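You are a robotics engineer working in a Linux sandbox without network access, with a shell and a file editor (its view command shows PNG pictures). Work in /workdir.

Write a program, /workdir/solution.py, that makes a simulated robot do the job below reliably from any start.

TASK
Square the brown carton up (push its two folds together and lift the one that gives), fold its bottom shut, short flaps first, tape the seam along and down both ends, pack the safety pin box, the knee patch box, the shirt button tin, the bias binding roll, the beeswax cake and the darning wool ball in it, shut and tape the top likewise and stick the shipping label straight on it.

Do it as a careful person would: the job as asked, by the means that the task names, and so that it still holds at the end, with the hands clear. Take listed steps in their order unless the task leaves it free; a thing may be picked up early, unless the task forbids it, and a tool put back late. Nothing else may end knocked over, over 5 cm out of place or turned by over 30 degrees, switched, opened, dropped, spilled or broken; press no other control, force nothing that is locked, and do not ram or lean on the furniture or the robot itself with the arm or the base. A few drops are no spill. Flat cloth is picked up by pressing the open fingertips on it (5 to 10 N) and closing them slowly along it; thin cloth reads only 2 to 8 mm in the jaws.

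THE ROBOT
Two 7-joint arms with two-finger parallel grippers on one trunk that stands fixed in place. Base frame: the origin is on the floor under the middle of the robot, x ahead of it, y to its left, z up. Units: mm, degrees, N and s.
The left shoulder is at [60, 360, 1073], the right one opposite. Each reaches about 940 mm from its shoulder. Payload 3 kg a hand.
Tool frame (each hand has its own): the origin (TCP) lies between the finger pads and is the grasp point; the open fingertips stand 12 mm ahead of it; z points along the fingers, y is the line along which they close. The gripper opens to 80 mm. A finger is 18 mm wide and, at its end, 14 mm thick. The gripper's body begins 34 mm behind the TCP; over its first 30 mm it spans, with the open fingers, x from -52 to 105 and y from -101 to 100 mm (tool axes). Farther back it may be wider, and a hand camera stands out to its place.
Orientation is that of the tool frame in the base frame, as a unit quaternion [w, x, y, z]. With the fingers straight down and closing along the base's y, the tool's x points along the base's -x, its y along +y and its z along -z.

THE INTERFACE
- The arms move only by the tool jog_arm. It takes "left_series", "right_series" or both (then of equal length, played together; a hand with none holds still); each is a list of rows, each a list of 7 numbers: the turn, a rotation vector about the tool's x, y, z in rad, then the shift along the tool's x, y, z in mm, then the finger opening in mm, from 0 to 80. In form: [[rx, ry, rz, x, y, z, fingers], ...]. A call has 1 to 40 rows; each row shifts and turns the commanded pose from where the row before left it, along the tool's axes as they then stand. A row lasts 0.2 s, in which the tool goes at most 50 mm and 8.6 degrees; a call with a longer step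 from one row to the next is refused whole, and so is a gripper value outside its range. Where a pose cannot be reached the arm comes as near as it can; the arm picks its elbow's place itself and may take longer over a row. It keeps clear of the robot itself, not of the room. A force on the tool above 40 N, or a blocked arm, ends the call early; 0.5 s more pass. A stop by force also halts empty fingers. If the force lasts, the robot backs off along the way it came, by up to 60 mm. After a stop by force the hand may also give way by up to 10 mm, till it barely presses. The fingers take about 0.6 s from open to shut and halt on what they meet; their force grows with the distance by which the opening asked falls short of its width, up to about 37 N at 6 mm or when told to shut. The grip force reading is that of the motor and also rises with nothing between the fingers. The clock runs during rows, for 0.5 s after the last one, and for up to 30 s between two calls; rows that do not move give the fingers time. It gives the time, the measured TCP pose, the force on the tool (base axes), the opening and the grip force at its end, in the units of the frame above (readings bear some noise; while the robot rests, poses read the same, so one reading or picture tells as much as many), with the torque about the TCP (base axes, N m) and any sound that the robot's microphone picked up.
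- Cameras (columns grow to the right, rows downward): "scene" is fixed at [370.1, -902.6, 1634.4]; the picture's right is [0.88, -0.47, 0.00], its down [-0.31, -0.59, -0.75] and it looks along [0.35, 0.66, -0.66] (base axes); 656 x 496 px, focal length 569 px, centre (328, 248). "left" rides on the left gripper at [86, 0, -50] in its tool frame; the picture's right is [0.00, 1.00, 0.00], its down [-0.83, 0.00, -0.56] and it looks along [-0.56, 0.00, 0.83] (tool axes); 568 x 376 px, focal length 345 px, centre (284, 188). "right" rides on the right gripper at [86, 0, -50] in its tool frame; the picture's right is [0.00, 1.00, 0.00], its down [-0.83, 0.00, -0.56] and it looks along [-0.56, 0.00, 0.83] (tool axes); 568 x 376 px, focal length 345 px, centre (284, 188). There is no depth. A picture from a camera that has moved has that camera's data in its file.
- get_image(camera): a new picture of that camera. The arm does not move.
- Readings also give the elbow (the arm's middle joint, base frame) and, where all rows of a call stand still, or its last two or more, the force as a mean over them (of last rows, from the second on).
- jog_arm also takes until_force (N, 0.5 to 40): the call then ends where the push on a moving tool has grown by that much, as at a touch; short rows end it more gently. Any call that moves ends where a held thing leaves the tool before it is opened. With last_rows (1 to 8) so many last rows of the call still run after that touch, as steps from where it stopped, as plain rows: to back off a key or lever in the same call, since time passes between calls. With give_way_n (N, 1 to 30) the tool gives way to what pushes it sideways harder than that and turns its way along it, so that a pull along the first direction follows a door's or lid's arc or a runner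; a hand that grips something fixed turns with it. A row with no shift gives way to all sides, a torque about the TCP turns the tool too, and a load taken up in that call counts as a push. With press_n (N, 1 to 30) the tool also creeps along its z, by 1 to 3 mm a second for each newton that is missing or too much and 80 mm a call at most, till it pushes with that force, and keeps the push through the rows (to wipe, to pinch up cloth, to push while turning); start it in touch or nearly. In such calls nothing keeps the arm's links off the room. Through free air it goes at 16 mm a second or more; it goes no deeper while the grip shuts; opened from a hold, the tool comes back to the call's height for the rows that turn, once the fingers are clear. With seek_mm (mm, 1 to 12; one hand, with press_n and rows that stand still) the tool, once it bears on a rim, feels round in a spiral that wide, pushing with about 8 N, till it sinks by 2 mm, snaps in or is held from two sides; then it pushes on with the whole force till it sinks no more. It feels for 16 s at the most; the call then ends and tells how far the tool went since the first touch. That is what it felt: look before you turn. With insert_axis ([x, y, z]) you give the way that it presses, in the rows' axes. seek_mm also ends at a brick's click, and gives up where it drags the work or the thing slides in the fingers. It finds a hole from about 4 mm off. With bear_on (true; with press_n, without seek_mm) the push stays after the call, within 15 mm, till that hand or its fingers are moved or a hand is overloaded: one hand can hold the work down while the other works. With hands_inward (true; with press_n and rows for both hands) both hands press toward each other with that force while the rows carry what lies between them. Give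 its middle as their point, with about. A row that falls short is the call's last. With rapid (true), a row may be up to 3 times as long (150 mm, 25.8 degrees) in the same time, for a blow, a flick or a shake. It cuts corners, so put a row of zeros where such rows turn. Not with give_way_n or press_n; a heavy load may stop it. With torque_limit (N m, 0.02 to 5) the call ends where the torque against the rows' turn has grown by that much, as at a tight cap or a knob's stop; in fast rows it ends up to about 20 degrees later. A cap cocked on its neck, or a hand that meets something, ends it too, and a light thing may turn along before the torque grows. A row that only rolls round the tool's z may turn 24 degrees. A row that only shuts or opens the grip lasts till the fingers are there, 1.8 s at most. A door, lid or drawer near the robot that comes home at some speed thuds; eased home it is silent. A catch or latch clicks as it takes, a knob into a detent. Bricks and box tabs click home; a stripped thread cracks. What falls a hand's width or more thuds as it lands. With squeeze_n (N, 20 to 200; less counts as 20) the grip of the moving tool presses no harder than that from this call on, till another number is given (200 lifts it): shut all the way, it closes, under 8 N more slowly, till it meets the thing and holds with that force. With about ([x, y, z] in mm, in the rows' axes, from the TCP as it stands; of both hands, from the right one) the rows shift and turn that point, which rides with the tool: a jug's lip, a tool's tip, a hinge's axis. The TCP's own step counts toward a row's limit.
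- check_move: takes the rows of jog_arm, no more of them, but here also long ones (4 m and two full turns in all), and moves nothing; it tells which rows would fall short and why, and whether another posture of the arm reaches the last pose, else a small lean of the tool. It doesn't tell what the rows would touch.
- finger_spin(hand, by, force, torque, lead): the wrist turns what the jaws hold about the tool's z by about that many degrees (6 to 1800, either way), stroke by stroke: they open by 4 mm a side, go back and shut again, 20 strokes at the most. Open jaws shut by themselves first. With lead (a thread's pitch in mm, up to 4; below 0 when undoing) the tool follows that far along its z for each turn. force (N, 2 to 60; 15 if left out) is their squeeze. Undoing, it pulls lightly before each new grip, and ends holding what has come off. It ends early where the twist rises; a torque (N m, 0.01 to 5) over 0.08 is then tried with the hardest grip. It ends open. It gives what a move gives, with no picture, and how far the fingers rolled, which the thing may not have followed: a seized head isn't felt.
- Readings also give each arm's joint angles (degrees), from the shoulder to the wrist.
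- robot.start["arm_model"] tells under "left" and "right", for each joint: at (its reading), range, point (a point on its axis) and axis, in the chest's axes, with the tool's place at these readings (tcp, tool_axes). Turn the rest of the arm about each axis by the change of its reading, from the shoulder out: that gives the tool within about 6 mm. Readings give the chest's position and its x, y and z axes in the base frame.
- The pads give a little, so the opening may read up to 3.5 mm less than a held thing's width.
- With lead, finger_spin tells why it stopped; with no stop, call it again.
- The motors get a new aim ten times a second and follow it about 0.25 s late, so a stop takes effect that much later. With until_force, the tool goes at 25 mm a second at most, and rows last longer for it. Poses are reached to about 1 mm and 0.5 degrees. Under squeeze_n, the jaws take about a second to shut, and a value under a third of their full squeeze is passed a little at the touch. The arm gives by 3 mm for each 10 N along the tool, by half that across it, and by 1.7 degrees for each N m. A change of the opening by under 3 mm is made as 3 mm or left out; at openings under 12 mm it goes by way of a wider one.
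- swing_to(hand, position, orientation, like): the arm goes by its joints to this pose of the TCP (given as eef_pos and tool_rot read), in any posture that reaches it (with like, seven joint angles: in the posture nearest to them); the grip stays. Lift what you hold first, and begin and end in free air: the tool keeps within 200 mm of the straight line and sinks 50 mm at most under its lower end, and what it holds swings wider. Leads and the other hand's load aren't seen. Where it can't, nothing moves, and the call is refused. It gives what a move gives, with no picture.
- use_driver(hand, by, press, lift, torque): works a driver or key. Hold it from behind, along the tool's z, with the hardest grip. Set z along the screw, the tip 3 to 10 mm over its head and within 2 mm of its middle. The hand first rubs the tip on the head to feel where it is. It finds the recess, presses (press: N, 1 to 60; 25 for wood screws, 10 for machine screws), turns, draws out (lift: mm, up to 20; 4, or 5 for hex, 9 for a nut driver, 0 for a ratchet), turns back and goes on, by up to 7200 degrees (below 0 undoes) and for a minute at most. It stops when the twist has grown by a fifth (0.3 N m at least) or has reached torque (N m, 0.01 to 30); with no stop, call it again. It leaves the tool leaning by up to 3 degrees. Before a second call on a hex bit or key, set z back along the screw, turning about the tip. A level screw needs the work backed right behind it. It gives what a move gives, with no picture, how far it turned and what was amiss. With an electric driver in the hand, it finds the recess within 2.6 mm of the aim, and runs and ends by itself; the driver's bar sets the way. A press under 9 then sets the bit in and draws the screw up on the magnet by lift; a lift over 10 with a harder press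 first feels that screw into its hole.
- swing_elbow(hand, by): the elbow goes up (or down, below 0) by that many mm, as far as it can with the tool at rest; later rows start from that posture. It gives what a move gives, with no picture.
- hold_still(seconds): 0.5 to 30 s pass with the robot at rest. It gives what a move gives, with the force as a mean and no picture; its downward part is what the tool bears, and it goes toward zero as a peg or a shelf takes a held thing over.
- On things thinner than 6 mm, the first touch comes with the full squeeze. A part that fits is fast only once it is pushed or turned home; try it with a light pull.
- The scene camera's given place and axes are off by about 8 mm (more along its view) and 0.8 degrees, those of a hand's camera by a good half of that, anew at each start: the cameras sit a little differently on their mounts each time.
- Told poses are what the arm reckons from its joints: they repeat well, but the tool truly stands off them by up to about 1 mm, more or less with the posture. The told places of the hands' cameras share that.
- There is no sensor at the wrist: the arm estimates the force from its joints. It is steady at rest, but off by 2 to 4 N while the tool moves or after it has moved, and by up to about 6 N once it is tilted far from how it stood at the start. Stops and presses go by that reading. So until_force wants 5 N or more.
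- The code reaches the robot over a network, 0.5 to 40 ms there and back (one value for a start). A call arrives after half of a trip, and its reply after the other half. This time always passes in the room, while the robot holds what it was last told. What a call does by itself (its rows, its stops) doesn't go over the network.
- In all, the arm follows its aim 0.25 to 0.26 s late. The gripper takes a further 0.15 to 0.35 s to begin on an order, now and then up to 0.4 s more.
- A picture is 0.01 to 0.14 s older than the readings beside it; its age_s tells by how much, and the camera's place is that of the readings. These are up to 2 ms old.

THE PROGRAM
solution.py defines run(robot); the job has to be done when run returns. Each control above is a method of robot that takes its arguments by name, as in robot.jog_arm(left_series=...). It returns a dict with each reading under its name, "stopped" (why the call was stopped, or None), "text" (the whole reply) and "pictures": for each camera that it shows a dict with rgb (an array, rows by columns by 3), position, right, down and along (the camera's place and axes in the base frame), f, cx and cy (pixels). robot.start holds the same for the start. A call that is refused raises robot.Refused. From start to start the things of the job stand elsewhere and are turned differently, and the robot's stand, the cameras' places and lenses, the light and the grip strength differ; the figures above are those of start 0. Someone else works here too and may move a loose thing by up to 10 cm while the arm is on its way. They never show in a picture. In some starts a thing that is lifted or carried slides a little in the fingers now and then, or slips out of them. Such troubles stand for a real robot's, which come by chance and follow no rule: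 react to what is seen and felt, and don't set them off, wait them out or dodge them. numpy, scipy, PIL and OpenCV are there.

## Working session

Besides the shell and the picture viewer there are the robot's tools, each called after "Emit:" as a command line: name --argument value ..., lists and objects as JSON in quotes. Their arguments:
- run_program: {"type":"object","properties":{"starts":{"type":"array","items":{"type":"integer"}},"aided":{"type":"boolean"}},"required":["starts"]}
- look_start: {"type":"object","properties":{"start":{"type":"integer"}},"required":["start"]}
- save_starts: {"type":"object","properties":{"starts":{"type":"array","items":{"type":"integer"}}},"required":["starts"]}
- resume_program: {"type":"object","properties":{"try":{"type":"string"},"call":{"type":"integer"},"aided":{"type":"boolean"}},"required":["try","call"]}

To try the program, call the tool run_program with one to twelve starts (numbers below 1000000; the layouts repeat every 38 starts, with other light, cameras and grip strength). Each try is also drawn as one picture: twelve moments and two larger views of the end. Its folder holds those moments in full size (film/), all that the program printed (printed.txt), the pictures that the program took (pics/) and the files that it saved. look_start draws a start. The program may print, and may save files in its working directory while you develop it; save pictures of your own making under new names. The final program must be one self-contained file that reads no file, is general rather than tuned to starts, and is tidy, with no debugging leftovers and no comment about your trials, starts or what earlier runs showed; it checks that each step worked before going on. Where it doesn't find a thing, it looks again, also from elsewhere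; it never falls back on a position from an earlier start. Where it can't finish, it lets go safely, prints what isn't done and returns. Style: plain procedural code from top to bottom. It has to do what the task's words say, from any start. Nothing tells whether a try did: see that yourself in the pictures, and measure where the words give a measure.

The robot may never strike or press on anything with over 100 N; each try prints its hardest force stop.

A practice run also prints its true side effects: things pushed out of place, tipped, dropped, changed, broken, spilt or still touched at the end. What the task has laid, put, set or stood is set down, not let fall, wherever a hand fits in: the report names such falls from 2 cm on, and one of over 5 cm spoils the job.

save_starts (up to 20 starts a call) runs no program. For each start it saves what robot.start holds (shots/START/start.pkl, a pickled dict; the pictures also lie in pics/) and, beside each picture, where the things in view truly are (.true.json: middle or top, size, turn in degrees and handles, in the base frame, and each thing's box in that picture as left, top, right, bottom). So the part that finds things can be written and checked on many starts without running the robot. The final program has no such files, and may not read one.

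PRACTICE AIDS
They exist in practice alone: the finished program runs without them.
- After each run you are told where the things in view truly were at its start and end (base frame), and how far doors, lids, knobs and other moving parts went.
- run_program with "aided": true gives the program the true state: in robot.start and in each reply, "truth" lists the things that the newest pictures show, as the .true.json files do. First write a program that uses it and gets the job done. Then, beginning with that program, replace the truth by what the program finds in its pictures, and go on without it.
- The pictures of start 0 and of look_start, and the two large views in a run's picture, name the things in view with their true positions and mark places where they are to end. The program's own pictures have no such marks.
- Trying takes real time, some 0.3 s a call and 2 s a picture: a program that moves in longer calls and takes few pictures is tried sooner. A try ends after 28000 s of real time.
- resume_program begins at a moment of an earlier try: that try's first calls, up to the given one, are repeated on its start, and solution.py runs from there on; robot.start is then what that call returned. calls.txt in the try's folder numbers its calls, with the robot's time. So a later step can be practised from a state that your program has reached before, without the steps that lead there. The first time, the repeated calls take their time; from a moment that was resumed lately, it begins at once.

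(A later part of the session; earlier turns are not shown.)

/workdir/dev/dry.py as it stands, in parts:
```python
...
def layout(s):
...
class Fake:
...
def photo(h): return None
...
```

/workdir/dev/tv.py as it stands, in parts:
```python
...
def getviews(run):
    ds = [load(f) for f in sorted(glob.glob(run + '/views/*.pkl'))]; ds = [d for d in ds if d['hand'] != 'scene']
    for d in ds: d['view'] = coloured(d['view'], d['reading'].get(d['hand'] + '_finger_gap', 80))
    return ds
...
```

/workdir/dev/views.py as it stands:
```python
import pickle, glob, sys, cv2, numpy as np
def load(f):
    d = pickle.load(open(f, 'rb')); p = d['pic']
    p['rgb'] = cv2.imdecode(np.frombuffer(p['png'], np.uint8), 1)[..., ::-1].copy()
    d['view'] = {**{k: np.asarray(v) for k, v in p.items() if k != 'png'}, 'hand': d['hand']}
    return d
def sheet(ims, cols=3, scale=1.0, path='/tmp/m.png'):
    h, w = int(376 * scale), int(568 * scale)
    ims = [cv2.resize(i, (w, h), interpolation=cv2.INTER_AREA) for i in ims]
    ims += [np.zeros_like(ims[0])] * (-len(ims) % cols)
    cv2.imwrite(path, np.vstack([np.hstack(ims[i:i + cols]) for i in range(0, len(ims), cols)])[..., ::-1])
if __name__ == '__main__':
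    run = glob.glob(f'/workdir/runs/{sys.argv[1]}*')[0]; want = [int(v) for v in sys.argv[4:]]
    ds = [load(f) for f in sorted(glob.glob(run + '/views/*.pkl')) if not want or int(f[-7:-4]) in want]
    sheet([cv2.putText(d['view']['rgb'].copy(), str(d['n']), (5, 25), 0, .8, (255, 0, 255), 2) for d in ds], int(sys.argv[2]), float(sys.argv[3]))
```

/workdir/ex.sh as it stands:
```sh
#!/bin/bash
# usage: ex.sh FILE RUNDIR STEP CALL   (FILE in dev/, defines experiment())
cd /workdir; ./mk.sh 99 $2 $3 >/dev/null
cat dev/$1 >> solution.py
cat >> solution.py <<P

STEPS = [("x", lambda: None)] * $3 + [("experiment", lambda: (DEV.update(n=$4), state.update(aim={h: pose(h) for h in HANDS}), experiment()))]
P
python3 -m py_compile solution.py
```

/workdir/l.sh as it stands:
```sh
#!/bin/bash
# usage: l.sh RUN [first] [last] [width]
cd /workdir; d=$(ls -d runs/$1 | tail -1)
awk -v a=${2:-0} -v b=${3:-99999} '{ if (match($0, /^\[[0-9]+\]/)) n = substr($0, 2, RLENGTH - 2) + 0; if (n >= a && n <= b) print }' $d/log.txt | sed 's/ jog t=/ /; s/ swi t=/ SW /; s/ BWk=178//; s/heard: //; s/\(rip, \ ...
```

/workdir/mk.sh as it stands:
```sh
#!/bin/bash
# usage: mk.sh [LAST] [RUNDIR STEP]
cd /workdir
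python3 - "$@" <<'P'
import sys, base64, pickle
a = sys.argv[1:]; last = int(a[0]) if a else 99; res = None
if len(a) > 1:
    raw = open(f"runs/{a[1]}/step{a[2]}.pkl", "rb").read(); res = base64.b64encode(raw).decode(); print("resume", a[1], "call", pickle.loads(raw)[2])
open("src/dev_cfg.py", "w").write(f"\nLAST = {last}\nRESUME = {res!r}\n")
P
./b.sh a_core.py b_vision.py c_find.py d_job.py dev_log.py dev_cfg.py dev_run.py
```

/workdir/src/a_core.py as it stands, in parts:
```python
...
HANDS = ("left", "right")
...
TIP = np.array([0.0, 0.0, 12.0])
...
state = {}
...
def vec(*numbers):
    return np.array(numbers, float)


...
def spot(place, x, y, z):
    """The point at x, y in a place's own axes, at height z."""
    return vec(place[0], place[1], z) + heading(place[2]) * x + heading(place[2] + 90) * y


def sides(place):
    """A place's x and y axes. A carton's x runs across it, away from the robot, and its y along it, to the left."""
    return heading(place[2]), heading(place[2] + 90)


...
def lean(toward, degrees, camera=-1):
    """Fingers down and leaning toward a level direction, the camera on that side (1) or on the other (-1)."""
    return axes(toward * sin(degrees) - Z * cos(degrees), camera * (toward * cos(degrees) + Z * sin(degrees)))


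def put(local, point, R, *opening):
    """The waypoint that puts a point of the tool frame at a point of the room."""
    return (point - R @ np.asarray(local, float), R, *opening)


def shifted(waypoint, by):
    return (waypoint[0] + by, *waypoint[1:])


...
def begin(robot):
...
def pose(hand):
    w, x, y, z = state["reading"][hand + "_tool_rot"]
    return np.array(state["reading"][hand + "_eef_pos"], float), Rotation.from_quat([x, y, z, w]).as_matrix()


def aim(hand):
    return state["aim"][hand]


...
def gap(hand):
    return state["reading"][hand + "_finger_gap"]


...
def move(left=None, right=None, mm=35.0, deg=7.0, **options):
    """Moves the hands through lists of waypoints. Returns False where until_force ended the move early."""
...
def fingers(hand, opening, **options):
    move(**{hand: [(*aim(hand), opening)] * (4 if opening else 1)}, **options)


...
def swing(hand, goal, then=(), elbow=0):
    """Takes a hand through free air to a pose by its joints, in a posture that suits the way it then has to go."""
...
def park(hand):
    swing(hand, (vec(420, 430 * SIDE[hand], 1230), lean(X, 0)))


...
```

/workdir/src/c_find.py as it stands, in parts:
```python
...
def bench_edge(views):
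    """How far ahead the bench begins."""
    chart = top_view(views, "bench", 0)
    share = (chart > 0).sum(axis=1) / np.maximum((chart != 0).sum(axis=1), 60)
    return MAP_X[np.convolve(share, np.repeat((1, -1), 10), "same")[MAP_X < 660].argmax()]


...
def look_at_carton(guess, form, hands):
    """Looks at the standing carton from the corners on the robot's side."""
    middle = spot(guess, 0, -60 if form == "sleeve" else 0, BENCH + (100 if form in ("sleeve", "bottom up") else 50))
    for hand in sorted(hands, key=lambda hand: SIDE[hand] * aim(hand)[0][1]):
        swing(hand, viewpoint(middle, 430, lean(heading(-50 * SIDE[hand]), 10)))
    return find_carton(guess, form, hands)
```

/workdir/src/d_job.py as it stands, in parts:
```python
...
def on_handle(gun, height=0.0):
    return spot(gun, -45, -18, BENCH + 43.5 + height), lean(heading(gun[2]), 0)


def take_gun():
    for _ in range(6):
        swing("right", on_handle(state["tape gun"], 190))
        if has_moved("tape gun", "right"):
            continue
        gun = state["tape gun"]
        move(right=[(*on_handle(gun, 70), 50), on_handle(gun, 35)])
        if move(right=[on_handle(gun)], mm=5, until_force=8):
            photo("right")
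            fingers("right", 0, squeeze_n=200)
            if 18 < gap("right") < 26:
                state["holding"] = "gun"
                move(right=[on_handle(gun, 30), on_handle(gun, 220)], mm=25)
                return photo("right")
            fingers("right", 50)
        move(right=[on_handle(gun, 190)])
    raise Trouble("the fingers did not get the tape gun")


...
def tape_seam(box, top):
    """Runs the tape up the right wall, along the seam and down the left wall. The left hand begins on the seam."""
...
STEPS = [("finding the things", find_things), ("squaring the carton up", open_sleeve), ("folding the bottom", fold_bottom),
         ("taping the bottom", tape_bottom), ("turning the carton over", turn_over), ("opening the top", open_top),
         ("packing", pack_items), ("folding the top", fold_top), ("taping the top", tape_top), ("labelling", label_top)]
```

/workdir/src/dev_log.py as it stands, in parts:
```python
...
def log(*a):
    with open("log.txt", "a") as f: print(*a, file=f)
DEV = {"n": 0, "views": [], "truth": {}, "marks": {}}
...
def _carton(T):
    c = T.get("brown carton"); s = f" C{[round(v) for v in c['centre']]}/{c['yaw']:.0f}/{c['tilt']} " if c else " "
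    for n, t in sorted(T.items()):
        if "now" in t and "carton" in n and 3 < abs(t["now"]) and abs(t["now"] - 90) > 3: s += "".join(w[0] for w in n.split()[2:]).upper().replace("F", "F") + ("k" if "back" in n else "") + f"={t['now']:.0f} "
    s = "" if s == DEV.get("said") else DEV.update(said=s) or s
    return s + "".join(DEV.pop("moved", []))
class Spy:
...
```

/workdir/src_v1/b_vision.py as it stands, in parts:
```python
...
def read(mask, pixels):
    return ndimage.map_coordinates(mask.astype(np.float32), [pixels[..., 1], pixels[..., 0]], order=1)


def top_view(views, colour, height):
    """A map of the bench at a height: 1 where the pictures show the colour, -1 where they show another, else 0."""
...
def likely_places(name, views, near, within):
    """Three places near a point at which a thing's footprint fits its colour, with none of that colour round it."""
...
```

```bash
cd /workdir; echo ---5; ./l.sh 080_start5 318 999 300; echo ---16; ./l.sh 080_start16 312; grep -h TIGHT runs/080*/log.txt | sed 's/^\[[0-9]*\] \([a-z_]*:[0-9]*\).*TIGHT/\1/' | cut -c1-40 | sed 's/ C\[.*//; s/ <.*//' | sort | tr '\n' ';'
```

```text
---5
[318] take_gun:979 photo right
[319] tape_seam:1005 688 |l 593,4,990.3 F=-2.2,1.3,14.0 g=36.3 |r 581,-269,1204.5 F=-3.7,0.8,-1.7 g=21.9 TIGHT r j5=-158 C[672, -67, 928]/-89/89 
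[320] tape_seam:1006 689 |l 593,4,990.3 F=-2.4,1.4,14.4 g=36.3 |r 581,-235,1115.4 F=-4.0,1.9,-2.6 g=21.9 TIGHT r j5=-156 C[672, -67, 928]/-89/90 
[321] tape_seam:1007 690 |l 593,4,990.2 F=-2.0,1.2,14.0 g=36.3 |r 581,-213,1115.6 F=-2.0,2.4,-1.8 g=21.9 C[672, -67, 928]/-89/89 
[322] tape_seam:1008 692 |l 593,4,990.2 F=-2.2,1.4,13.8 g=36.3 |r 581,-206,1115.7 F=-1.4,-1.4,-0.6 g=21.9
[323] tape_seam:1009 697 |l 593,4,990.2 F=-1.9,0.8,13.9 g=36.3 |r 581,-148,1176.5 F=-3.5,0.6,-3.2 g=21.9 <rip, snap, rip, rip> C[672, -67, 928]/-89/90 
[324] tape_seam:1015 698 |l 592,5,1020.9 F=0.7,-1.0,-1.2 g=36.3 <rip> C[673, -67, 927]/-89/89 
[325] tape_seam:1016 702 |l 681,519,1205.9 F=0.2,-0.9,-2.1 g=36.3 |r 581,-149,1177.9 F=-4.0,1.7,3.4 g=21.9 C[673, -67, 928]/-89/89 
[326] tape_seam:1017 SW 706 |l 680,520,1204.9 F=0.6,-1.7,-2.2 g=36.3 q=-11,0,-5,106,9,50,-20 C[673, -67, 927]/-89/89 
[327] tape_seam:1018 713 |r 579,165,1120.0 F=-4.6,1.8,4.5 g=21.9 <rip+ rip>
[328] tape_seam:1021 715 |r 579,225,1018.6 F=-2.8,1.2,0.6 g=21.9 <rip>
[329] tape_seam:1022 719 |l 571,18,1173.8 F=2.0,-2.1,-1.7 g=36.3 <left hand out of reach, approached as far as the arm can: row 17 (row 17: the arm would meet the other arm; short by 18.0 mm and 0.0 degrees)>
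TROUBLE a pose was out of reach ['tape_top:1227', 'tape_seam:1022', 'move:202']
---16
[312] look_at_carton:620 SW 694 |l 587,61,989.2 F=-1.1,-2.6,13.2 g=36.6 |r 467,-169,1204.0 F=1.3,-0.6,-2.3 g=79.6 q=23,-26,0,128,5,69,-28
[313] find_carton:607 photo right
   fit shut [599.3 -11.6   4.6] -> [594.2 -13.8   6. ] shear 90.3 share 0.96 
==== 8 taping the top call 313 cpu 36 [594.2 -13.8   6. ]
[314] take_gun:968 SW 696 |l 587,61,989.2 F=-2.1,-1.5,14.2 g=36.6 |r 549,-438,1113.4 F=0.9,0.2,-0.7 g=79.6 q=-8,-11,-1,124,-0,66,-8
[315] has_moved:519 photo right
   find tape gun [ 594.3 -420.3   -0.7] [0.9, 0.63, 0.59] true ([594.0, -420.0, 909.0], 0.0)
[316] take_gun:972 698 |l 587,61,989.2 F=-1.1,-2.3,14.0 g=36.6 |r 549,-438,959.2 F=1.5,-0.1,-0.3 g=49.5
[317] take_gun:973 700 |l 587,61,989.2 F=-1.4,-2.3,13.9 g=36.6 |r 549,-438,923.1 F=0.6,-1.0,-1.4 g=49.5
[318] take_gun:974 photo right
[319] take_gun:975 702 |l 587,61,989.2 F=-0.9,-2.6,13.4 g=36.6 |r 549,-438,923.1 F=0.7,-0.2,-1.4 g=21.9
[320] take_gun:978 704 |l 587,61,989.1 F=-1.7,-2.2,14.1 g=36.6 |r 549,-437,1144.5 F=0.6,-0.9,-5.9 g=21.9 <tape [593, -420, 1130]/-1/1>
[321] take_gun:979 photo right
[322] tape_seam:1005 711 |l 587,61,989.1 F=-1.3,-3.4,14.3 g=36.6 |r 601,-213,1202.9 F=0.2,1.0,-9.8 g=21.9 TIGHT r j5=-160
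[323] tape_seam:1006 713 |l 587,61,989.1 F=-1.3,-2.4,14.0 g=36.6 |r 597,-179,1114.5 F=0.6,0.7,-9.0 g=21.9 TIGHT r j5=-157
[324] tape_seam:1007 714 |l 587,61,989.1 F=-0.8,-2.7,13.1 g=36.6 |r 595,-157,1114.7 F=0.2,1.0,-8.0 g=21.9
[325] tape_seam:1008 716 |l 587,61,989.1 F=-1.3,-2.2,13.8 g=36.6 |r 595,-150,1114.3 F=0.7,-2.3,-7.5 g=21.9
[326] tape_seam:1009 721 |l 587,61,989.1 F=-2.0,-2.5,14.3 g=36.6 |r 588,-93,1175.5 F=1.2,0.1,-9.1 g=21.9
TROUBLE the tape did not take on the right wall ['tape_top:1227', 'tape_seam:1011']
tape_seam:1005 r j5=-158;tape_seam:1005 r j5=-160;tape_seam:1005 r j5=-163;tape_seam:1005 r j5=-163;tape_seam:1005 r j5=-164;tape_seam:1005 r j5=-164;tape_seam:1005 r j5=-164;tape_seam:1006 r j5=-155;tape_seam:1006 r j5=-156;tape_seam:1006 r j5=-157;tape_seam:1006 r j5=-162;tape_seam:1006 r j5=-162;tape_seam:1006 r j5=-162;tape_seam:1006 r j5=-162;tape_seam:1006 r j5=-164;tape_seam:1007 r j5=-158;tape_seam:1007 r j5=-158;tape_seam:1007 r j5=-158;tape_seam:1007 r j5=-161;tape_seam:1008 r j5=-157;tape_seam:1008 r j5=-157;tape_seam:1008 r j5=-157;tape_seam:1008 r j5=-160;
```

```bash
cd /workdir; grep -ln "insert_axis" dev/*.py runs/*/solution.py | head; grep -ln "press_n" dev/*.py | head -20; grep -n "insert_axis\|press_n" dev/*.py | cut -c1-220 | head -12; python3 dev/views.py 080_start2 3 0.6 2 4 7 9 11 13; cp /tmp/m.png /tmp/a.png; python3 dev/views.py 080_start34 3 0.6 2 4 7 9 11 13; python3 -c "
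import cv2,numpy as np; cv2.imwrite('/tmp/m.png',np.vstack([cv2.imread('/tmp/a.png'),cv2.imread('/tmp/m.png')]))"
```

```text
(no output)
```

View /tmp/m.png

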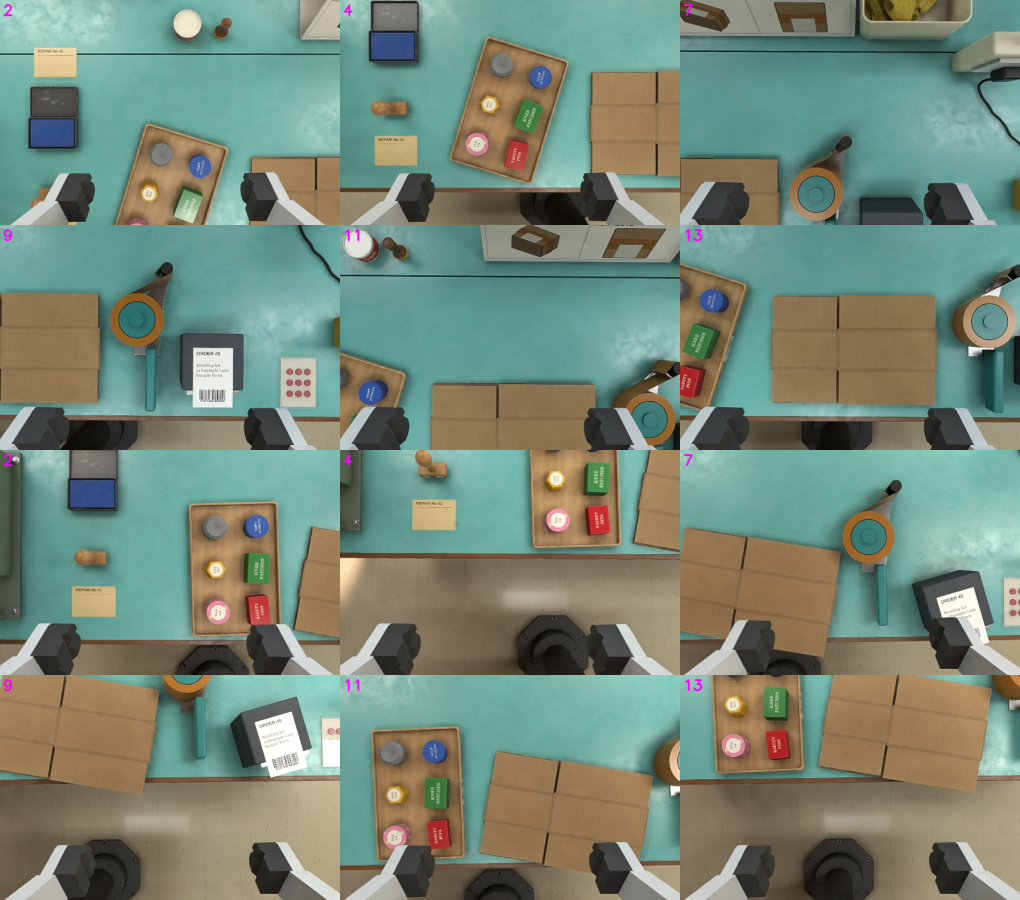

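```bash
cd /workdir; cat > /tmp/t.py <<'E'
import sys; sys.path.insert(0,'/workdir/dev')
from tv import *
exec(open('/workdir/src/c_find.py').read())
state['mount'] = {h: np.zeros(6) for h in HANDS}
ims=[]
for s in (2,34):
    V=[d['view'] for d in getviews(f'/workdir/runs/080_start{s}')][:6]
    ch=top_view(V,'brown',6); ims.append(((ch[::-1,::-1]+1)*127).astype(np.uint8))
    print(bench_edge(V), likely_places('flat carton',V,(640,-50),350))
    ch=top_view(V,'bench',0); ims.append(((ch[::-1,::-1]+1)*127).astype(np.uint8))
cv2.imwrite('/tmp/m.png',np.vstack([np.hstack(ims[:2]),np.hstack(ims[2:])]))
E
python3 /tmp/t.py
```

```text
380 [array([532., -80.,   0.]), array([ 532., -120.,    0.]), array([532., -32.,   0.])]
584 [array([ 696., -196.,  168.]), array([716.,  56.,   0.]), array([460., 236.,   0.])]
```

View /tmp/m.png

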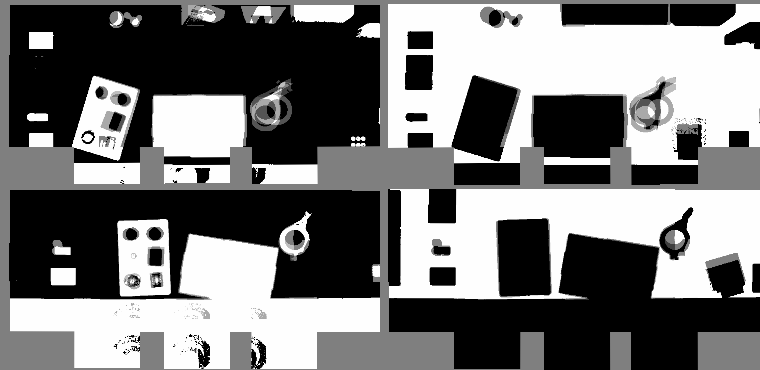

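```bash
cd /workdir; cat > dev/f1.py <<'E'
def inhand(tag):
    t = DEV["last"].get("teal tape gun")
    if not t: return log("   ", tag, "gun not in view")
    p, R = pose("right"); log("   ", tag, "in hand", np.round(R.T @ (vec(*t["centre"]) - p), 1), "yaw", t["yaw"], "tilt", t["tilt"], "gap", gap("right"), "tq", state["reading"]["right_ft_torque"])
def experiment():
    home = state["tape gun"].copy()
    for k in range(3):
        take_gun()
        try:
            for i in range(25):
                g = state["tape gun"]
                move(right=[on_handle(g, 120), shifted(on_handle(g, 120), Y * 80), on_handle(g, 220)], mm=25); inhand(i)
            move(right=[on_handle(g, 20)], mm=25); move(right=[on_handle(g)], mm=5); fingers("right", 50); move(right=[on_handle(g, 250)])
        except Trouble as t:
            log("SLIP", t); fingers("right", 50); photo("right"); log(DEV["last"].get("teal tape gun"))
E
sed -i 's/^    return s + "".join(DEV.pop("moved", \[\]))/    return s + "".join(DEV.pop("moved", []))/' src/dev_log.py; ./ex.sh f1.py 080_start1 3 94
```

```text
(no output)
```

Emit:
resume_program --try "080_start1" --call 94 --aided true

```text
start 1: the program ran to its end; ended at 255 s after 43 calls; force stops 0; side effects: kit box back bottom is still touched; kit box front bottom is still touched; picture: runs/081_start1/film.png
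truly, at the start (base frame, mm): brown carton middle [646.0, -92.0, 882.0], turned -75.0 degrees; safety pin box middle [740.0, 130.0, 896.0], turned 24.0 degrees; brown carton inside top [608.0, -102.0, 958.0], turned -75.0 degrees; knee patch box middle [826.0, 161.0, 898.0], turned 16.0 degrees; shirt button tin middle [913.0, 192.0, 897.0], turned 24.0 degrees; bias binding roll middle [709.0, 217.0, 899.0], turned 16.0 degrees; beeswax cake middle [796.0, 248.0, 896.0], turned 24.0 degrees; darning wool ball middle [882.0, 278.0, 901.0], turned 16.0 degrees; shipping label middle [610.0, -585.0, 955.0], turned -111.0 degrees; brown carton back bottom flap middle [604.0, -259.0, 891.0], turned to 0.0 degrees (shut 90.0, open 0.0); brown carton right bottom flap middle [617.0, -291.0, 884.0], turned to -0.0 degrees (shut 90.0, open 0.0); brown carton front bottom flap middle [565.0, -114.0, 882.0], turned to 0.0 degrees (shut 90.0, open 0.0); brown carton left bottom flap middle [559.0, -79.0, 888.0], turned to 0.0 degrees (shut 90.0, open 0.0); brown carton back wall middle [685.0, -237.0, 891.0], turned to 178.0 degrees (shut 90.0, open 0.0); brown carton left wall middle [637.0, -58.0, 888.0], turned to 2.0 degrees (shut 90.0, open 0.0); teal tape gun middle [651.0, -435.0, 909.0], turned 2.0 degrees
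truly, at the end (base frame, mm): safety pin box middle [740.0, 130.0, 896.0], turned 24.0 degrees; knee patch box middle [826.0, 161.0, 898.0], turned 16.0 degrees; shirt button tin middle [913.0, 192.0, 897.0], turned 24.0 degrees; bias binding roll middle [709.0, 217.0, 899.0], turned 16.0 degrees; beeswax cake middle [796.0, 248.0, 896.0], turned 24.0 degrees; darning wool ball middle [882.0, 278.0, 901.0], turned 16.0 degrees; shipping label middle [610.0, -585.0, 955.0], turned -111.0 degrees; brown carton left bottom flap middle [581.0, 28.0, 1044.0], turned to 88.8 degrees (shut 90.0, open 0.0); brown carton back bottom flap middle [631.0, -40.0, 1059.0], turned to 71.6 degrees (shut 90.0, open 0.0); brown carton left wall middle [577.0, 65.0, 1001.0], turned to 90.0 degrees (shut 90.0, open 0.0); brown carton front bottom flap middle [551.0, -51.0, 1056.0], turned to 76.6 degrees (shut 90.0, open 0.0); brown carton back wall middle [667.0, -36.0, 1001.0], turned to 90.0 degrees (shut 90.0, open 0.0); brown carton right bottom flap middle [599.0, -119.0, 1044.0], turned to 88.9 degrees (shut 90.0, open 0.0); brown carton front top flap middle [515.0, -55.0, 918.0], turned to 1.5 degrees (shut 90.0, open 0.0); brown carton right wall middle [604.0, -157.0, 1001.0], turned to 90.0 degrees (shut 90.0, open 0.0); teal tape gun middle [655.0, -455.0, 909.0], turned 13.0 degrees
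truly, parts that move: brown carton back bottom flap turns from 90 (shut) to 0 (open) degrees: 0 at the start, -10.8 to 90.3 on the way, 71.6 at the end; brown carton right bottom flap turns from 90 (shut) to 0 (open) degrees: -0 at the start, -0 to 90 on the way, 88.9 at the end; brown carton front bottom flap turns from 90 (shut) to 0 (open) degrees: 0 at the start, -7.2 to 90.3 on the way, 76.6 at the end; brown carton left bottom flap turns from 90 (shut) to 0 (open) degrees: 0 at the start, 0 to 90 on the way, 88.8 at the end; brown carton back wall turns from 90 (shut) to 0 (open) degrees: 178 at the start, 89.6 to 178 on the way, 90 at the end; brown carton left wall turns from 90 (shut) to 0 (open) degrees: 2 at the start, 2 to 90.4 on the way, 90 at the end; gummed tape dispenser lever turns from 0 (shut) to 65 (open) degrees: -0 at the start, -0 to -0 on the way, -0 at the end; brown carton left top flap turns from 90 (shut) to 0 (open) degrees: 0 at the start, -1.4 to 0 on the way, -1.3 at the end
TROUBLE in experiment the fingers did not get the tape gun
```

```bash
cd /workdir; ./l.sh 081_start1 0 999 210 | sed 's/|l 59[0-9],[^|]*//; s/C\[.*//' | grep -v "photo" | head -50
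```

```text
==== 3 experiment call 94 cpu 0 [592.8 -44.8   7.3]
[95] take_gun:968 SW 206 |r 606,-454,1113.5 F=-0.6,-1.1,1.0 g=79.5 q=2,-0,-11,113,0,68,-11 
   find tape gun [ 652.1 -435.1    1.5] [0.92, 0.53, 0.4] true ([651.0, -435.0, 909.0], 2.0)
[97] take_gun:972 208 |r 607,-455,959.8 F=-0.1,-1.2,1.4 g=49.6 
[98] take_gun:973 210 |r 608,-454,924.0 F=-0.3,-1.0,0.7 g=49.6 
[100] take_gun:975 212 |r 608,-455,923.2 F=-0.3,-1.7,0.5 g=22.0
[101] take_gun:978 214 |r 608,-454,1144.6 F=-0.5,-0.5,-5.1 g=22.0 <tape [652, -435, 1130]/2/1>
[103] experiment:1339 218 |r 607,-454,1144.5 F=-0.9,-0.5,-5.8 g=22.0
    0 in hand [-44.2  17.6  14.4] yaw 2.0 tilt 0 gap 22.0 tq [-0.06, 0.17, 0.05]
[104] experiment:1339 221 |r 608,-454,1144.1 F=0.5,0.6,-4.7 g=22.0
    1 in hand [-44.7  17.5  14. ] yaw 2.0 tilt 0 gap 22.0 tq [-0.26, 0.36, -0.04]
[105] experiment:1339 223 |r 608,-451,1045.8 F=-0.3,-0.5,0.1 g=0.0 <thud> <stopped in row 5 (right hand): the held thing left the tool> 
SLIP a move was stopped: stopped in row 5 (right hand): the held thing left the tool; the commanded pose is now the measured one
[106] experiment:1342 225 |r 608,-451,1046.0 F=-0.4,-0.4,0.1 g=49.6
None
[108] take_gun:968 SW 226 |r 608,-454,1114.1 F=1.0,0.6,-1.5 g=49.6 q=-5,-0,-4,112,-0,68,-11
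   find tape gun [ 655.4 -456.    13.4] [0.91, 0.52, 0.49] true ([652.0, -435.0, 1130.0], 2.0)
[110] take_gun:968 SW 227 |r 616,-484,1113.7 F=-0.8,0.6,0.0 g=49.6 q=-7,2,-6,110,0,68,-26
   find tape gun [ 656.3 -455.9   13.1] [0.92, 0.55, 0.53] true ([652.0, -435.0, 1130.0], 2.0)
[112] take_gun:972 229 |r 617,-483,959.0 F=-0.1,-0.1,1.7 g=49.6 <tape [655, -455, 909]/13/0>
[113] take_gun:973 231 |r 616,-483,949.2 F=-1.4,-0.2,0.4 g=49.6 <stopped in row 4 (right hand): the force on the tool changed by as much as was asked> 
[114] take_gun:981 232 |r 616,-485,1113.4 F=0.0,-1.5,-0.5 g=49.6
[115] take_gun:968 SW 233 |r 617,-484,1113.5 F=0.6,-1.2,0.0 g=49.6 q=-7,2,-6,109,0,68,-26
   find tape gun [ 656.2 -455.6   13.2] [0.93, 0.53, 0.52] true ([655.0, -455.0, 909.0], 13.0)
[117] take_gun:972 235 |r 617,-483,958.8 F=-0.7,-0.6,-1.9 g=49.6
[118] take_gun:973 236 |r 616,-483,949.5 F=0.7,-0.1,1.3 g=49.6 <stopped in row 4 (right hand): the force on the tool changed by as much as was asked> 
[119] take_gun:981 238 |r 617,-484,1113.7 F=-0.8,-1.9,0.2 g=49.6
[120] take_gun:968 SW 239 |r 617,-484,1113.4 F=-0.7,-1.7,0.7 g=49.6 q=-7,2,-6,109,0,69,-26
   find tape gun [ 656.3 -455.4   13.2] [0.92, 0.55, 0.52] true ([655.0, -455.0, 909.0], 13.0)
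[122] take_gun:972 241 |r 616,-483,958.9 F=-0.6,-0.5,-0.9 g=49.6
[123] take_gun:973 242 |r 616,-483,949.0 F=-0.3,-0.8,1.0 g=49.6 <stopped in row 4 (right hand): the force on the tool changed by as much as was asked> 
[124] take_gun:981 244 |r 616,-484,1113.2 F=-0.7,-0.8,-1.0 g=49.6
[125] take_gun:968 SW 245 |r 616,-483,1113.9 F=-0.9,-0.1,-0.4 g=49.6 q=-7,2,-6,109,0,68,-26
   find tape gun [ 656.3 -455.4   13.2] [0.91, 0.53, 0.53] true ([655.0, -455.0, 909.0], 13.0)
[127] take_gun:972 246 |r 617,-483,959.0 F=0.2,0.6,0.4 g=49.6
[128] take_gun:973 248 |r 617,-483,949.4 F=-2.3,-0.1,1.3 g=49.6 <stopped in row 4 (right hand): the force on the tool changed by as much as was asked> 
[129] take_gun:981 249 |r 616,-483,1113.5 F=-0.1,0.2,-0.8 g=49.6
[130] take_gun:968 SW 250 |r 617,-483,1113.1 F=-1.0,0.0,-0.4 g=49.6 q=-7,2,-6,110,0,68,-26
   find tape gun [ 655.5 -455.4   13. ] [0.89, 0.53, 0.52] true ([655.0, -455.0, 909.0], 13.0)
[132] take_gun:972 252 |r 616,-483,958.4 F=0.3,-0.3,-0.3 g=49.6
[133] take_gun:973 253 |r 616,-483,949.6 F=-1.5,0.4,0.7 g=49.6 <stopped in row 4 (right hand): the force on the tool changed by as much as was asked> 
[134] take_gun:981 255 |r 616,-484,1113.4 F=0.0,-2.1,-1.2 g=49.6
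TROUBLE the fingers did not get the tape gun ['<lambda>:1344', 'experiment:1335']
```

```bash
cd /workdir; sed -i 's/move(right=\[(\*on_handle(gun, 70), 50), on_handle(gun, 35)\])/move(right=[(*on_handle(gun, 70), 40), on_handle(gun, 35)])/' src/d_job.py; cat > dev/f1.py <<'E'
def inhand(tag):
    t = DEV["last"].get("teal tape gun")
    if not t: return log("   INH", tag, "gun not in view")
    p, R = pose("right"); log("   INH", tag, round(state["reading"]["time_s"]), np.round(R.T @ (vec(*t["centre"]) - p), 0), "yaw", t["yaw"], "tilt", t["tilt"], "gap", gap("right"))
def experiment():
    move(left=[shifted(aim("left"), Z * 150)]); park("left")
    g = vec(800, -330, 10)
    while state["reading"]["time_s"] < 900:
        take_gun()
        try:
            while state["reading"]["time_s"] < 900:
                move(right=[on_handle(g, 70), shifted(on_handle(g, 60), Y * 40)] * 4, mm=10); inhand(0)
        except Trouble as t:
            log("   INH SLIP", state["reading"]["time_s"]); fingers("right", 50); state["tape gun"] = g.copy()
E
./ex.sh f1.py 080_start1 3 94
```

```text
(no output)
```

Emit:
resume_program --try "080_start1" --call 94 --aided true

```text
start 1: the program ran to its end; ended at 905 s after 141 calls; force stops 0; side effects: kit gun is still touched; picture: runs/082_start1/film.png
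truly, at the start (base frame, mm): brown carton middle [646.0, -92.0, 882.0], turned -75.0 degrees; safety pin box middle [740.0, 130.0, 896.0], turned 24.0 degrees; brown carton inside top [608.0, -102.0, 958.0], turned -75.0 degrees; knee patch box middle [826.0, 161.0, 898.0], turned 16.0 degrees; shirt button tin middle [913.0, 192.0, 897.0], turned 24.0 degrees; bias binding roll middle [709.0, 217.0, 899.0], turned 16.0 degrees; beeswax cake middle [796.0, 248.0, 896.0], turned 24.0 degrees; darning wool ball middle [882.0, 278.0, 901.0], turned 16.0 degrees; shipping label middle [610.0, -585.0, 955.0], turned -111.0 degrees; brown carton back bottom flap middle [604.0, -259.0, 891.0], turned to 0.0 degrees (shut 90.0, open 0.0); brown carton right bottom flap middle [617.0, -291.0, 884.0], turned to -0.0 degrees (shut 90.0, open 0.0); brown carton front bottom flap middle [565.0, -114.0, 882.0], turned to 0.0 degrees (shut 90.0, open 0.0); brown carton left bottom flap middle [559.0, -79.0, 888.0], turned to 0.0 degrees (shut 90.0, open 0.0); brown carton back wall middle [685.0, -237.0, 891.0], turned to 178.0 degrees (shut 90.0, open 0.0); brown carton left wall middle [637.0, -58.0, 888.0], turned to 2.0 degrees (shut 90.0, open 0.0); teal tape gun middle [651.0, -435.0, 909.0], turned 2.0 degrees
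truly, at the end (base frame, mm): brown carton middle [519.0, -52.0, 1001.0], turned -84.0 degrees; brown carton inside top [595.0, -44.0, 1041.0], turned -84.0 degrees; knee patch box middle [826.0, 161.0, 898.0], turned 16.0 degrees; shirt button tin middle [913.0, 192.0, 897.0], turned 24.0 degrees; bias binding roll middle [709.0, 217.0, 899.0], turned 16.0 degrees; beeswax cake middle [796.0, 248.0, 896.0], turned 24.0 degrees; darning wool ball middle [882.0, 278.0, 901.0], turned 16.0 degrees; shipping label middle [610.0, -585.0, 955.0], turned -111.0 degrees; teal tape gun middle [800.0, -291.0, 968.0], turned 10.0 degrees; brown carton right wall middle [606.0, -156.0, 1001.0], turned to 89.8 degrees (shut 90.0, open 0.0); brown carton right top flap middle [606.0, -155.0, 922.0], turned to 1.3 degrees (shut 90.0, open 0.0); brown carton right bottom flap middle [602.0, -118.0, 1045.0], turned to 87.0 degrees (shut 90.0, open 0.0); brown carton back wall middle [672.0, -37.0, 1001.0], turned to 90.2 degrees (shut 90.0, open 0.0); brown carton back bottom flap middle [642.0, -40.0, 1072.0], turned to 49.9 degrees (shut 90.0, open 0.0); label feeder middle [634.0, -595.0, 917.0], turned -111.0 degrees; brown carton front bottom flap middle [548.0, -49.0, 1072.0], turned to 49.9 degrees (shut 90.0, open 0.0)
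truly, parts that move: brown carton back bottom flap turns from 90 (shut) to 0 (open) degrees: 0 at the start, 0 to 90.3 on the way, 49.9 at the end; brown carton right bottom flap turns from 90 (shut) to 0 (open) degrees: -0 at the start, -0 to 90 on the way, 87 at the end; brown carton front bottom flap turns from 90 (shut) to 0 (open) degrees: 0 at the start, 0 to 90.3 on the way, 49.9 at the end; brown carton left bottom flap turns from 90 (shut) to 0 (open) degrees: 0 at the start, 0 to 90 on the way, 87 at the end; brown carton back wall turns from 90 (shut) to 0 (open) degrees: 178 at the start, 89.7 to 178 on the way, 90.2 at the end; brown carton left wall turns from 90 (shut) to 0 (open) degrees: 2 at the start, 2 to 90.3 on the way, 89.8 at the end; brown carton left top flap turns from 90 (shut) to 0 (open) degrees: -1.4 at the start, -1.4 to -1.4 on the way, -1.4 at the end; brown carton right wall turns from 90 (shut) to 0 (open) degrees: 89.8 at the start, 89.8 to 89.8 on the way, 89.8 at the end
ALL DONE
```

```bash
cd /workdir; grep "INH" runs/082_start1/log.txt | awk '{k=$4 $5 $6 $7 $9 $11; if (/SLIP/ || NR%6==1) print}' | cut -c1-80 | head -70; grep -c SLIP runs/082_start1/log.txt; grep "take_gun:97[58]" runs/082_start1/log.txt | cut -c1-100
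```

```text
   INH 0 232 [-45.  18.  15.] yaw 10.0 tilt 0 gap 22.0
   INH SLIP 281.4
   INH 0 348 [-44.  18.  15.] yaw 10.0 tilt 0 gap 22.0
   INH 0 399 [-44.  17.  15.] yaw 10.0 tilt 1 gap 22.0
   INH SLIP 440.3
   INH 0 465 [-44.  18.  15.] yaw 10.0 tilt 0 gap 22.0
   INH 0 516 [-43.  18.  15.] yaw 10.0 tilt 1 gap 22.0
   INH SLIP 549.6
   INH 0 584 [-45.  17.  15.] yaw 10.0 tilt 0 gap 22.0
   INH 0 635 [-45.  18.  15.] yaw 10.0 tilt 0 gap 22.0
   INH 0 686 [-44.  18.  15.] yaw 10.0 tilt 0 gap 22.0
   INH 0 738 [-44.  17.  15.] yaw 10.0 tilt 0 gap 22.0
   INH SLIP 764.4
   INH 0 795 [-45.  18.  14.] yaw 10.0 tilt 0 gap 22.0
   INH SLIP 828.3
   INH 0 862 [-44.  18.  15.] yaw 10.0 tilt 0 gap 22.0
5
[102] take_gun:975 jog t=216 |r 607,-454,924.0 F=0.8,-0.2,0.1 g=22.0
[103] take_gun:978 jog t=219 |r 608,-454,1144.2 F=-0.2,-1.5,-4.6 g=22.0 <tape [651, -435, 1129]/2/1>
[121] take_gun:975 jog t=291 |r 752,-333,923.7 F=-0.8,-0.9,-0.4 g=22.0
[122] take_gun:978 jog t=294 |r 751,-333,1143.3 F=1.1,-1.2,-4.4 g=22.0 C[519, -52, 1001]/-84/90 BBFk
[150] take_gun:975 jog t=450 |r 779,-362,923.9 F=-0.6,-1.2,1.0 g=22.0
[151] take_gun:978 jog t=453 |r 779,-362,1144.2 F=-0.6,-0.7,-4.5 g=22.0 C[519, -52, 1001]/-84/90 BBF
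[173] take_gun:975 jog t=561 |r 739,-385,923.7 F=-0.1,-0.5,0.2 g=22.0
[174] take_gun:978 jog t=564 |r 738,-384,1144.0 F=0.1,-1.6,-6.1 g=22.0 C[519, -52, 1001]/-84/90 BBFk
[207] take_gun:975 jog t=773 |r 776,-366,923.6 F=-0.2,-1.8,1.4 g=22.0
[208] take_gun:978 jog t=775 |r 775,-366,1143.3 F=0.1,-1.2,-5.2 g=22.0 C[519, -52, 1001]/-84/90 BBFk
[225] take_gun:975 jog t=840 |r 768,-387,923.5 F=-0.7,-1.2,1.5 g=22.0
[226] take_gun:978 jog t=842 |r 768,-387,1142.8 F=-1.6,-0.7,-5.6 g=22.0 C[519, -52, 1001]/-84/90 BBF
```

```bash
cd /workdir; cat > /tmp/t.py <<'E'
import sys; sys.path.insert(0,'/workdir/dev')
import dry
from dry import *
dry.VERB=['tape_seam','take_gun','put_gun']
s=int(sys.argv[1]); T=layout(s); r=Fake(s,T); begin(r); dry.STEPS[0][1](); dry.state['box']=dry.state['work'].copy(); print(dry.state['work'])
box=dry.state['box']; top=dry.TOP
dry.swing('left', put(TIP, spot(box,-7,70,top), lean(-sides(box)[1],20),36))
dry.look_at_carton(box,'shut',['right'])
dry.tape_seam(box,top)
for k,(v,e) in r.log.items():
    if v<45 and k[1] in('arms','slack r','slack l'): print(k,round(v),e)
E
OMP_NUM_THREADS=1 python3 /tmp/t.py 5 | cut -c1-150
```

```text
[600. -70.  -0.]Traceback (most recent call last):
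  File "/tmp/t.py", line 7, in <module>
    dry.swing('left', put(TIP, spot(box,-7,70,top), lean(-sides(box)[1],20),36))
    ~~~~~~~~~^^^^^^^^^^^^^^^^^^^^^^^^^^^^^^^^^^^^^^^^^^^^^^^^^^^^^^^^^^^^^^^^^^^
  File "<string>", line 270, in swing
  File "/workdir/dev/dry.py", line 67, in swing_to
    self.w = self.who(); w, x, y, z = orientation; self.cmd[hand] = np.array(position), Rotation.from_quat([x, y, z, w]).as_matrix()
             ~~~~~~~~^^
  File "/workdir/dev/dry.py", line 32, in who
    return w[0] + '@' + w[-1].split(':')[0][:8]
           ~^^^
IndexError: list index out of range
```

```bash
cd /workdir; sed -i "s/        return w\[0\] + '@'/        w = w or ['top']\n        return w[0] + '@'/" dev/dry.py; OMP_NUM_THREADS=1 python3 /tmp/t.py 5 | cut -c1-150
```

```text
[600. -70.  -0.]
   take_gun:347@tape_sea swing r [ 640. -500. 1114.] [-12.   7.  -1. 103.   0.  70. -15.] 0
   take_gun:351@tape_sea r [ 640. -500.  958.] q[-12.  16.  -1. 115.   0.  49. -15.] e0
   take_gun:352@tape_sea r [ 640. -500.  924.] q[-13.  19.  -1. 116.   0.  45. -15.] e0
   take_gun:354@tape_sea r [ 640. -500.  924.] q[-13.  19.  -1. 116.   0.  45. -15.] e0
   take_gun:357@tape_sea r [ 640. -500. 1144.] q[-12.   6.  -1. 100.   0.  74. -15.] e0
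   tape_seam:384@tape_sea r [ 584. -269. 1203.] q[   9.  -24.    2.  142. -157.   30.  -29.] e1
   tape_seam:385@tape_sea r [ 584. -235. 1115.] q[  13.  -16.    5.  148. -155.   45.  -22.] e1
   tape_seam:386@tape_sea r [ 584. -213. 1115.] q[  14.  -14.    7.  147. -151.   46.  -24.] e2
   tape_seam:387@tape_sea r [ 584. -205. 1115.] q[  14.  -14.    7.  147. -150.   47.  -25.] e2
   tape_seam:388@tape_sea r [ 585. -149. 1176.] q[  15.  -16.   12.  140. -137.   41.  -41.] e4
   tape_seam:394@tape_sea l [ 594.    4. 1026.] q[ 30.  14.   0. 110.  23.  48. -75.] e-0
   tape_seam:395@tape_sea l [ 680.  520. 1205.] q[  -4.   22.  -22.   71.   26.   97. -115.] e9
   tape_seam:396@tape_sea swing l [ 680.  520. 1205.] [-17.   0.   2. 106.   9.  50. -20.] 0
   tape_seam:397@tape_sea r [ 588.  164. 1117.] q[  32.   25.   28.  103. -119.   70. -107.] e-12
   tape_seam:400@tape_sea r [ 588.  224. 1017.] q[  41.   42.   23.   91. -122.   76. -139.] e-15
   tape_seam:401@tape_sea l [ 591.  -55. 1007.] q[  4.  32.  42.  92. -23.  65.  51.] e-21
   tape_seam:402@tape_sea l [591. -55. 988.] q[  4.  33.  41.  94. -24.  63.  51.] e-22
   tape_seam:404@tape_sea r [ 588.  234. 1009.] q[  41.   45.   24.   88. -122.   76. -138.] e-16
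   tape_seam:405@tape_sea r [ 588.  214. 1016.] q[  38.   41.   25.   94. -123.   77. -119.] e-16
   tape_seam:407@tape_sea r [ 588.  223. 1016.] q[  39.   43.   25.   92. -123.   77. -120.] e-17
   tape_seam:408@tape_sea l [ 591.  -55. 1007.] q[  4.  32.  42.  92. -23.  65.  51.] e-21
   tape_seam:409@tape_sea l [ 680.  520. 1205.] q[-20.   0.   4. 106.   9.  50. -20.] e-0
   tape_seam:410@tape_sea r [ 588.  199. 1202.] q[  31.   25.   32.   93. -114.   69. -107.] e-14
   tape_seam:412@tape_sea r [ 584. -206. 1230.] q[  10.  -23.    8.  138. -142.   30.  -50.] e4
   put_gun_back:365@tape_sea r [ 640. -500. 1144.] q[-11.   6.  -2. 100.   0.  74. -15.] e0
   put_gun_back:366@tape_sea r [ 640. -500.  944.] q[-11.  17.  -2. 116.   1.  47. -15.] e1
   put_gun_back:367@tape_sea r [ 640. -500.  924.] q[-11.  19.  -2. 116.   1.  45. -15.] e1
   put_gun_back:368@tape_sea r [ 640. -500.  924.] q[-11.  19.  -2. 116.   1.  45. -15.] e1
   put_gun_back:370@tape_sea r [ 640. -500. 1173.] q[-11.   6.  -2.  96.   0.  78. -15.] e0
('tape_seam:384@tape_sea', 'slack r') 14 j5 [   9.  -24.    2.  142. -157.   30.  -29.]
('tape_seam:385@tape_sea', 'slack r') 16 j5 [  10.  -23.    2.  144. -156.   34.  -27.]
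('tape_seam:386@tape_sea', 'slack r') 20 j5 [  13.  -15.    5.  148. -154.   46.  -23.]
('tape_seam:387@tape_sea', 'slack r') 27 j5 [  14.  -14.    7.  147. -150.   46.  -25.]
('tape_seam:388@tape_sea', 'arms') 30 wrist/body
('tape_seam:388@tape_sea', 'slack r') 29 j5 [  14.  -14.    7.  147. -149.   46.  -25.]
('tape_seam:394@tape_sea', 'arms') 33 wrist/body
('tape_seam:401@tape_sea', 'arms') 9 wrist/fore1
('tape_seam:402@tape_sea', 'arms') 22 fore2/fore2
('tape_seam:404@tape_sea', 'arms') 22 fore2/fore2
('tape_seam:405@tape_sea', 'arms') 20 fore2/fore2
('tape_seam:407@tape_sea', 'arms') 20 fore2/fore2
('tape_seam:408@tape_sea', 'arms') 22 fore2/fore2
('tape_seam:409@tape_sea', 'arms') 9 wrist/fore1
('tape_seam:412@tape_sea', 'slack r') 43 j5 [  10.  -23.    8.  138. -142.   30.  -50.]
```

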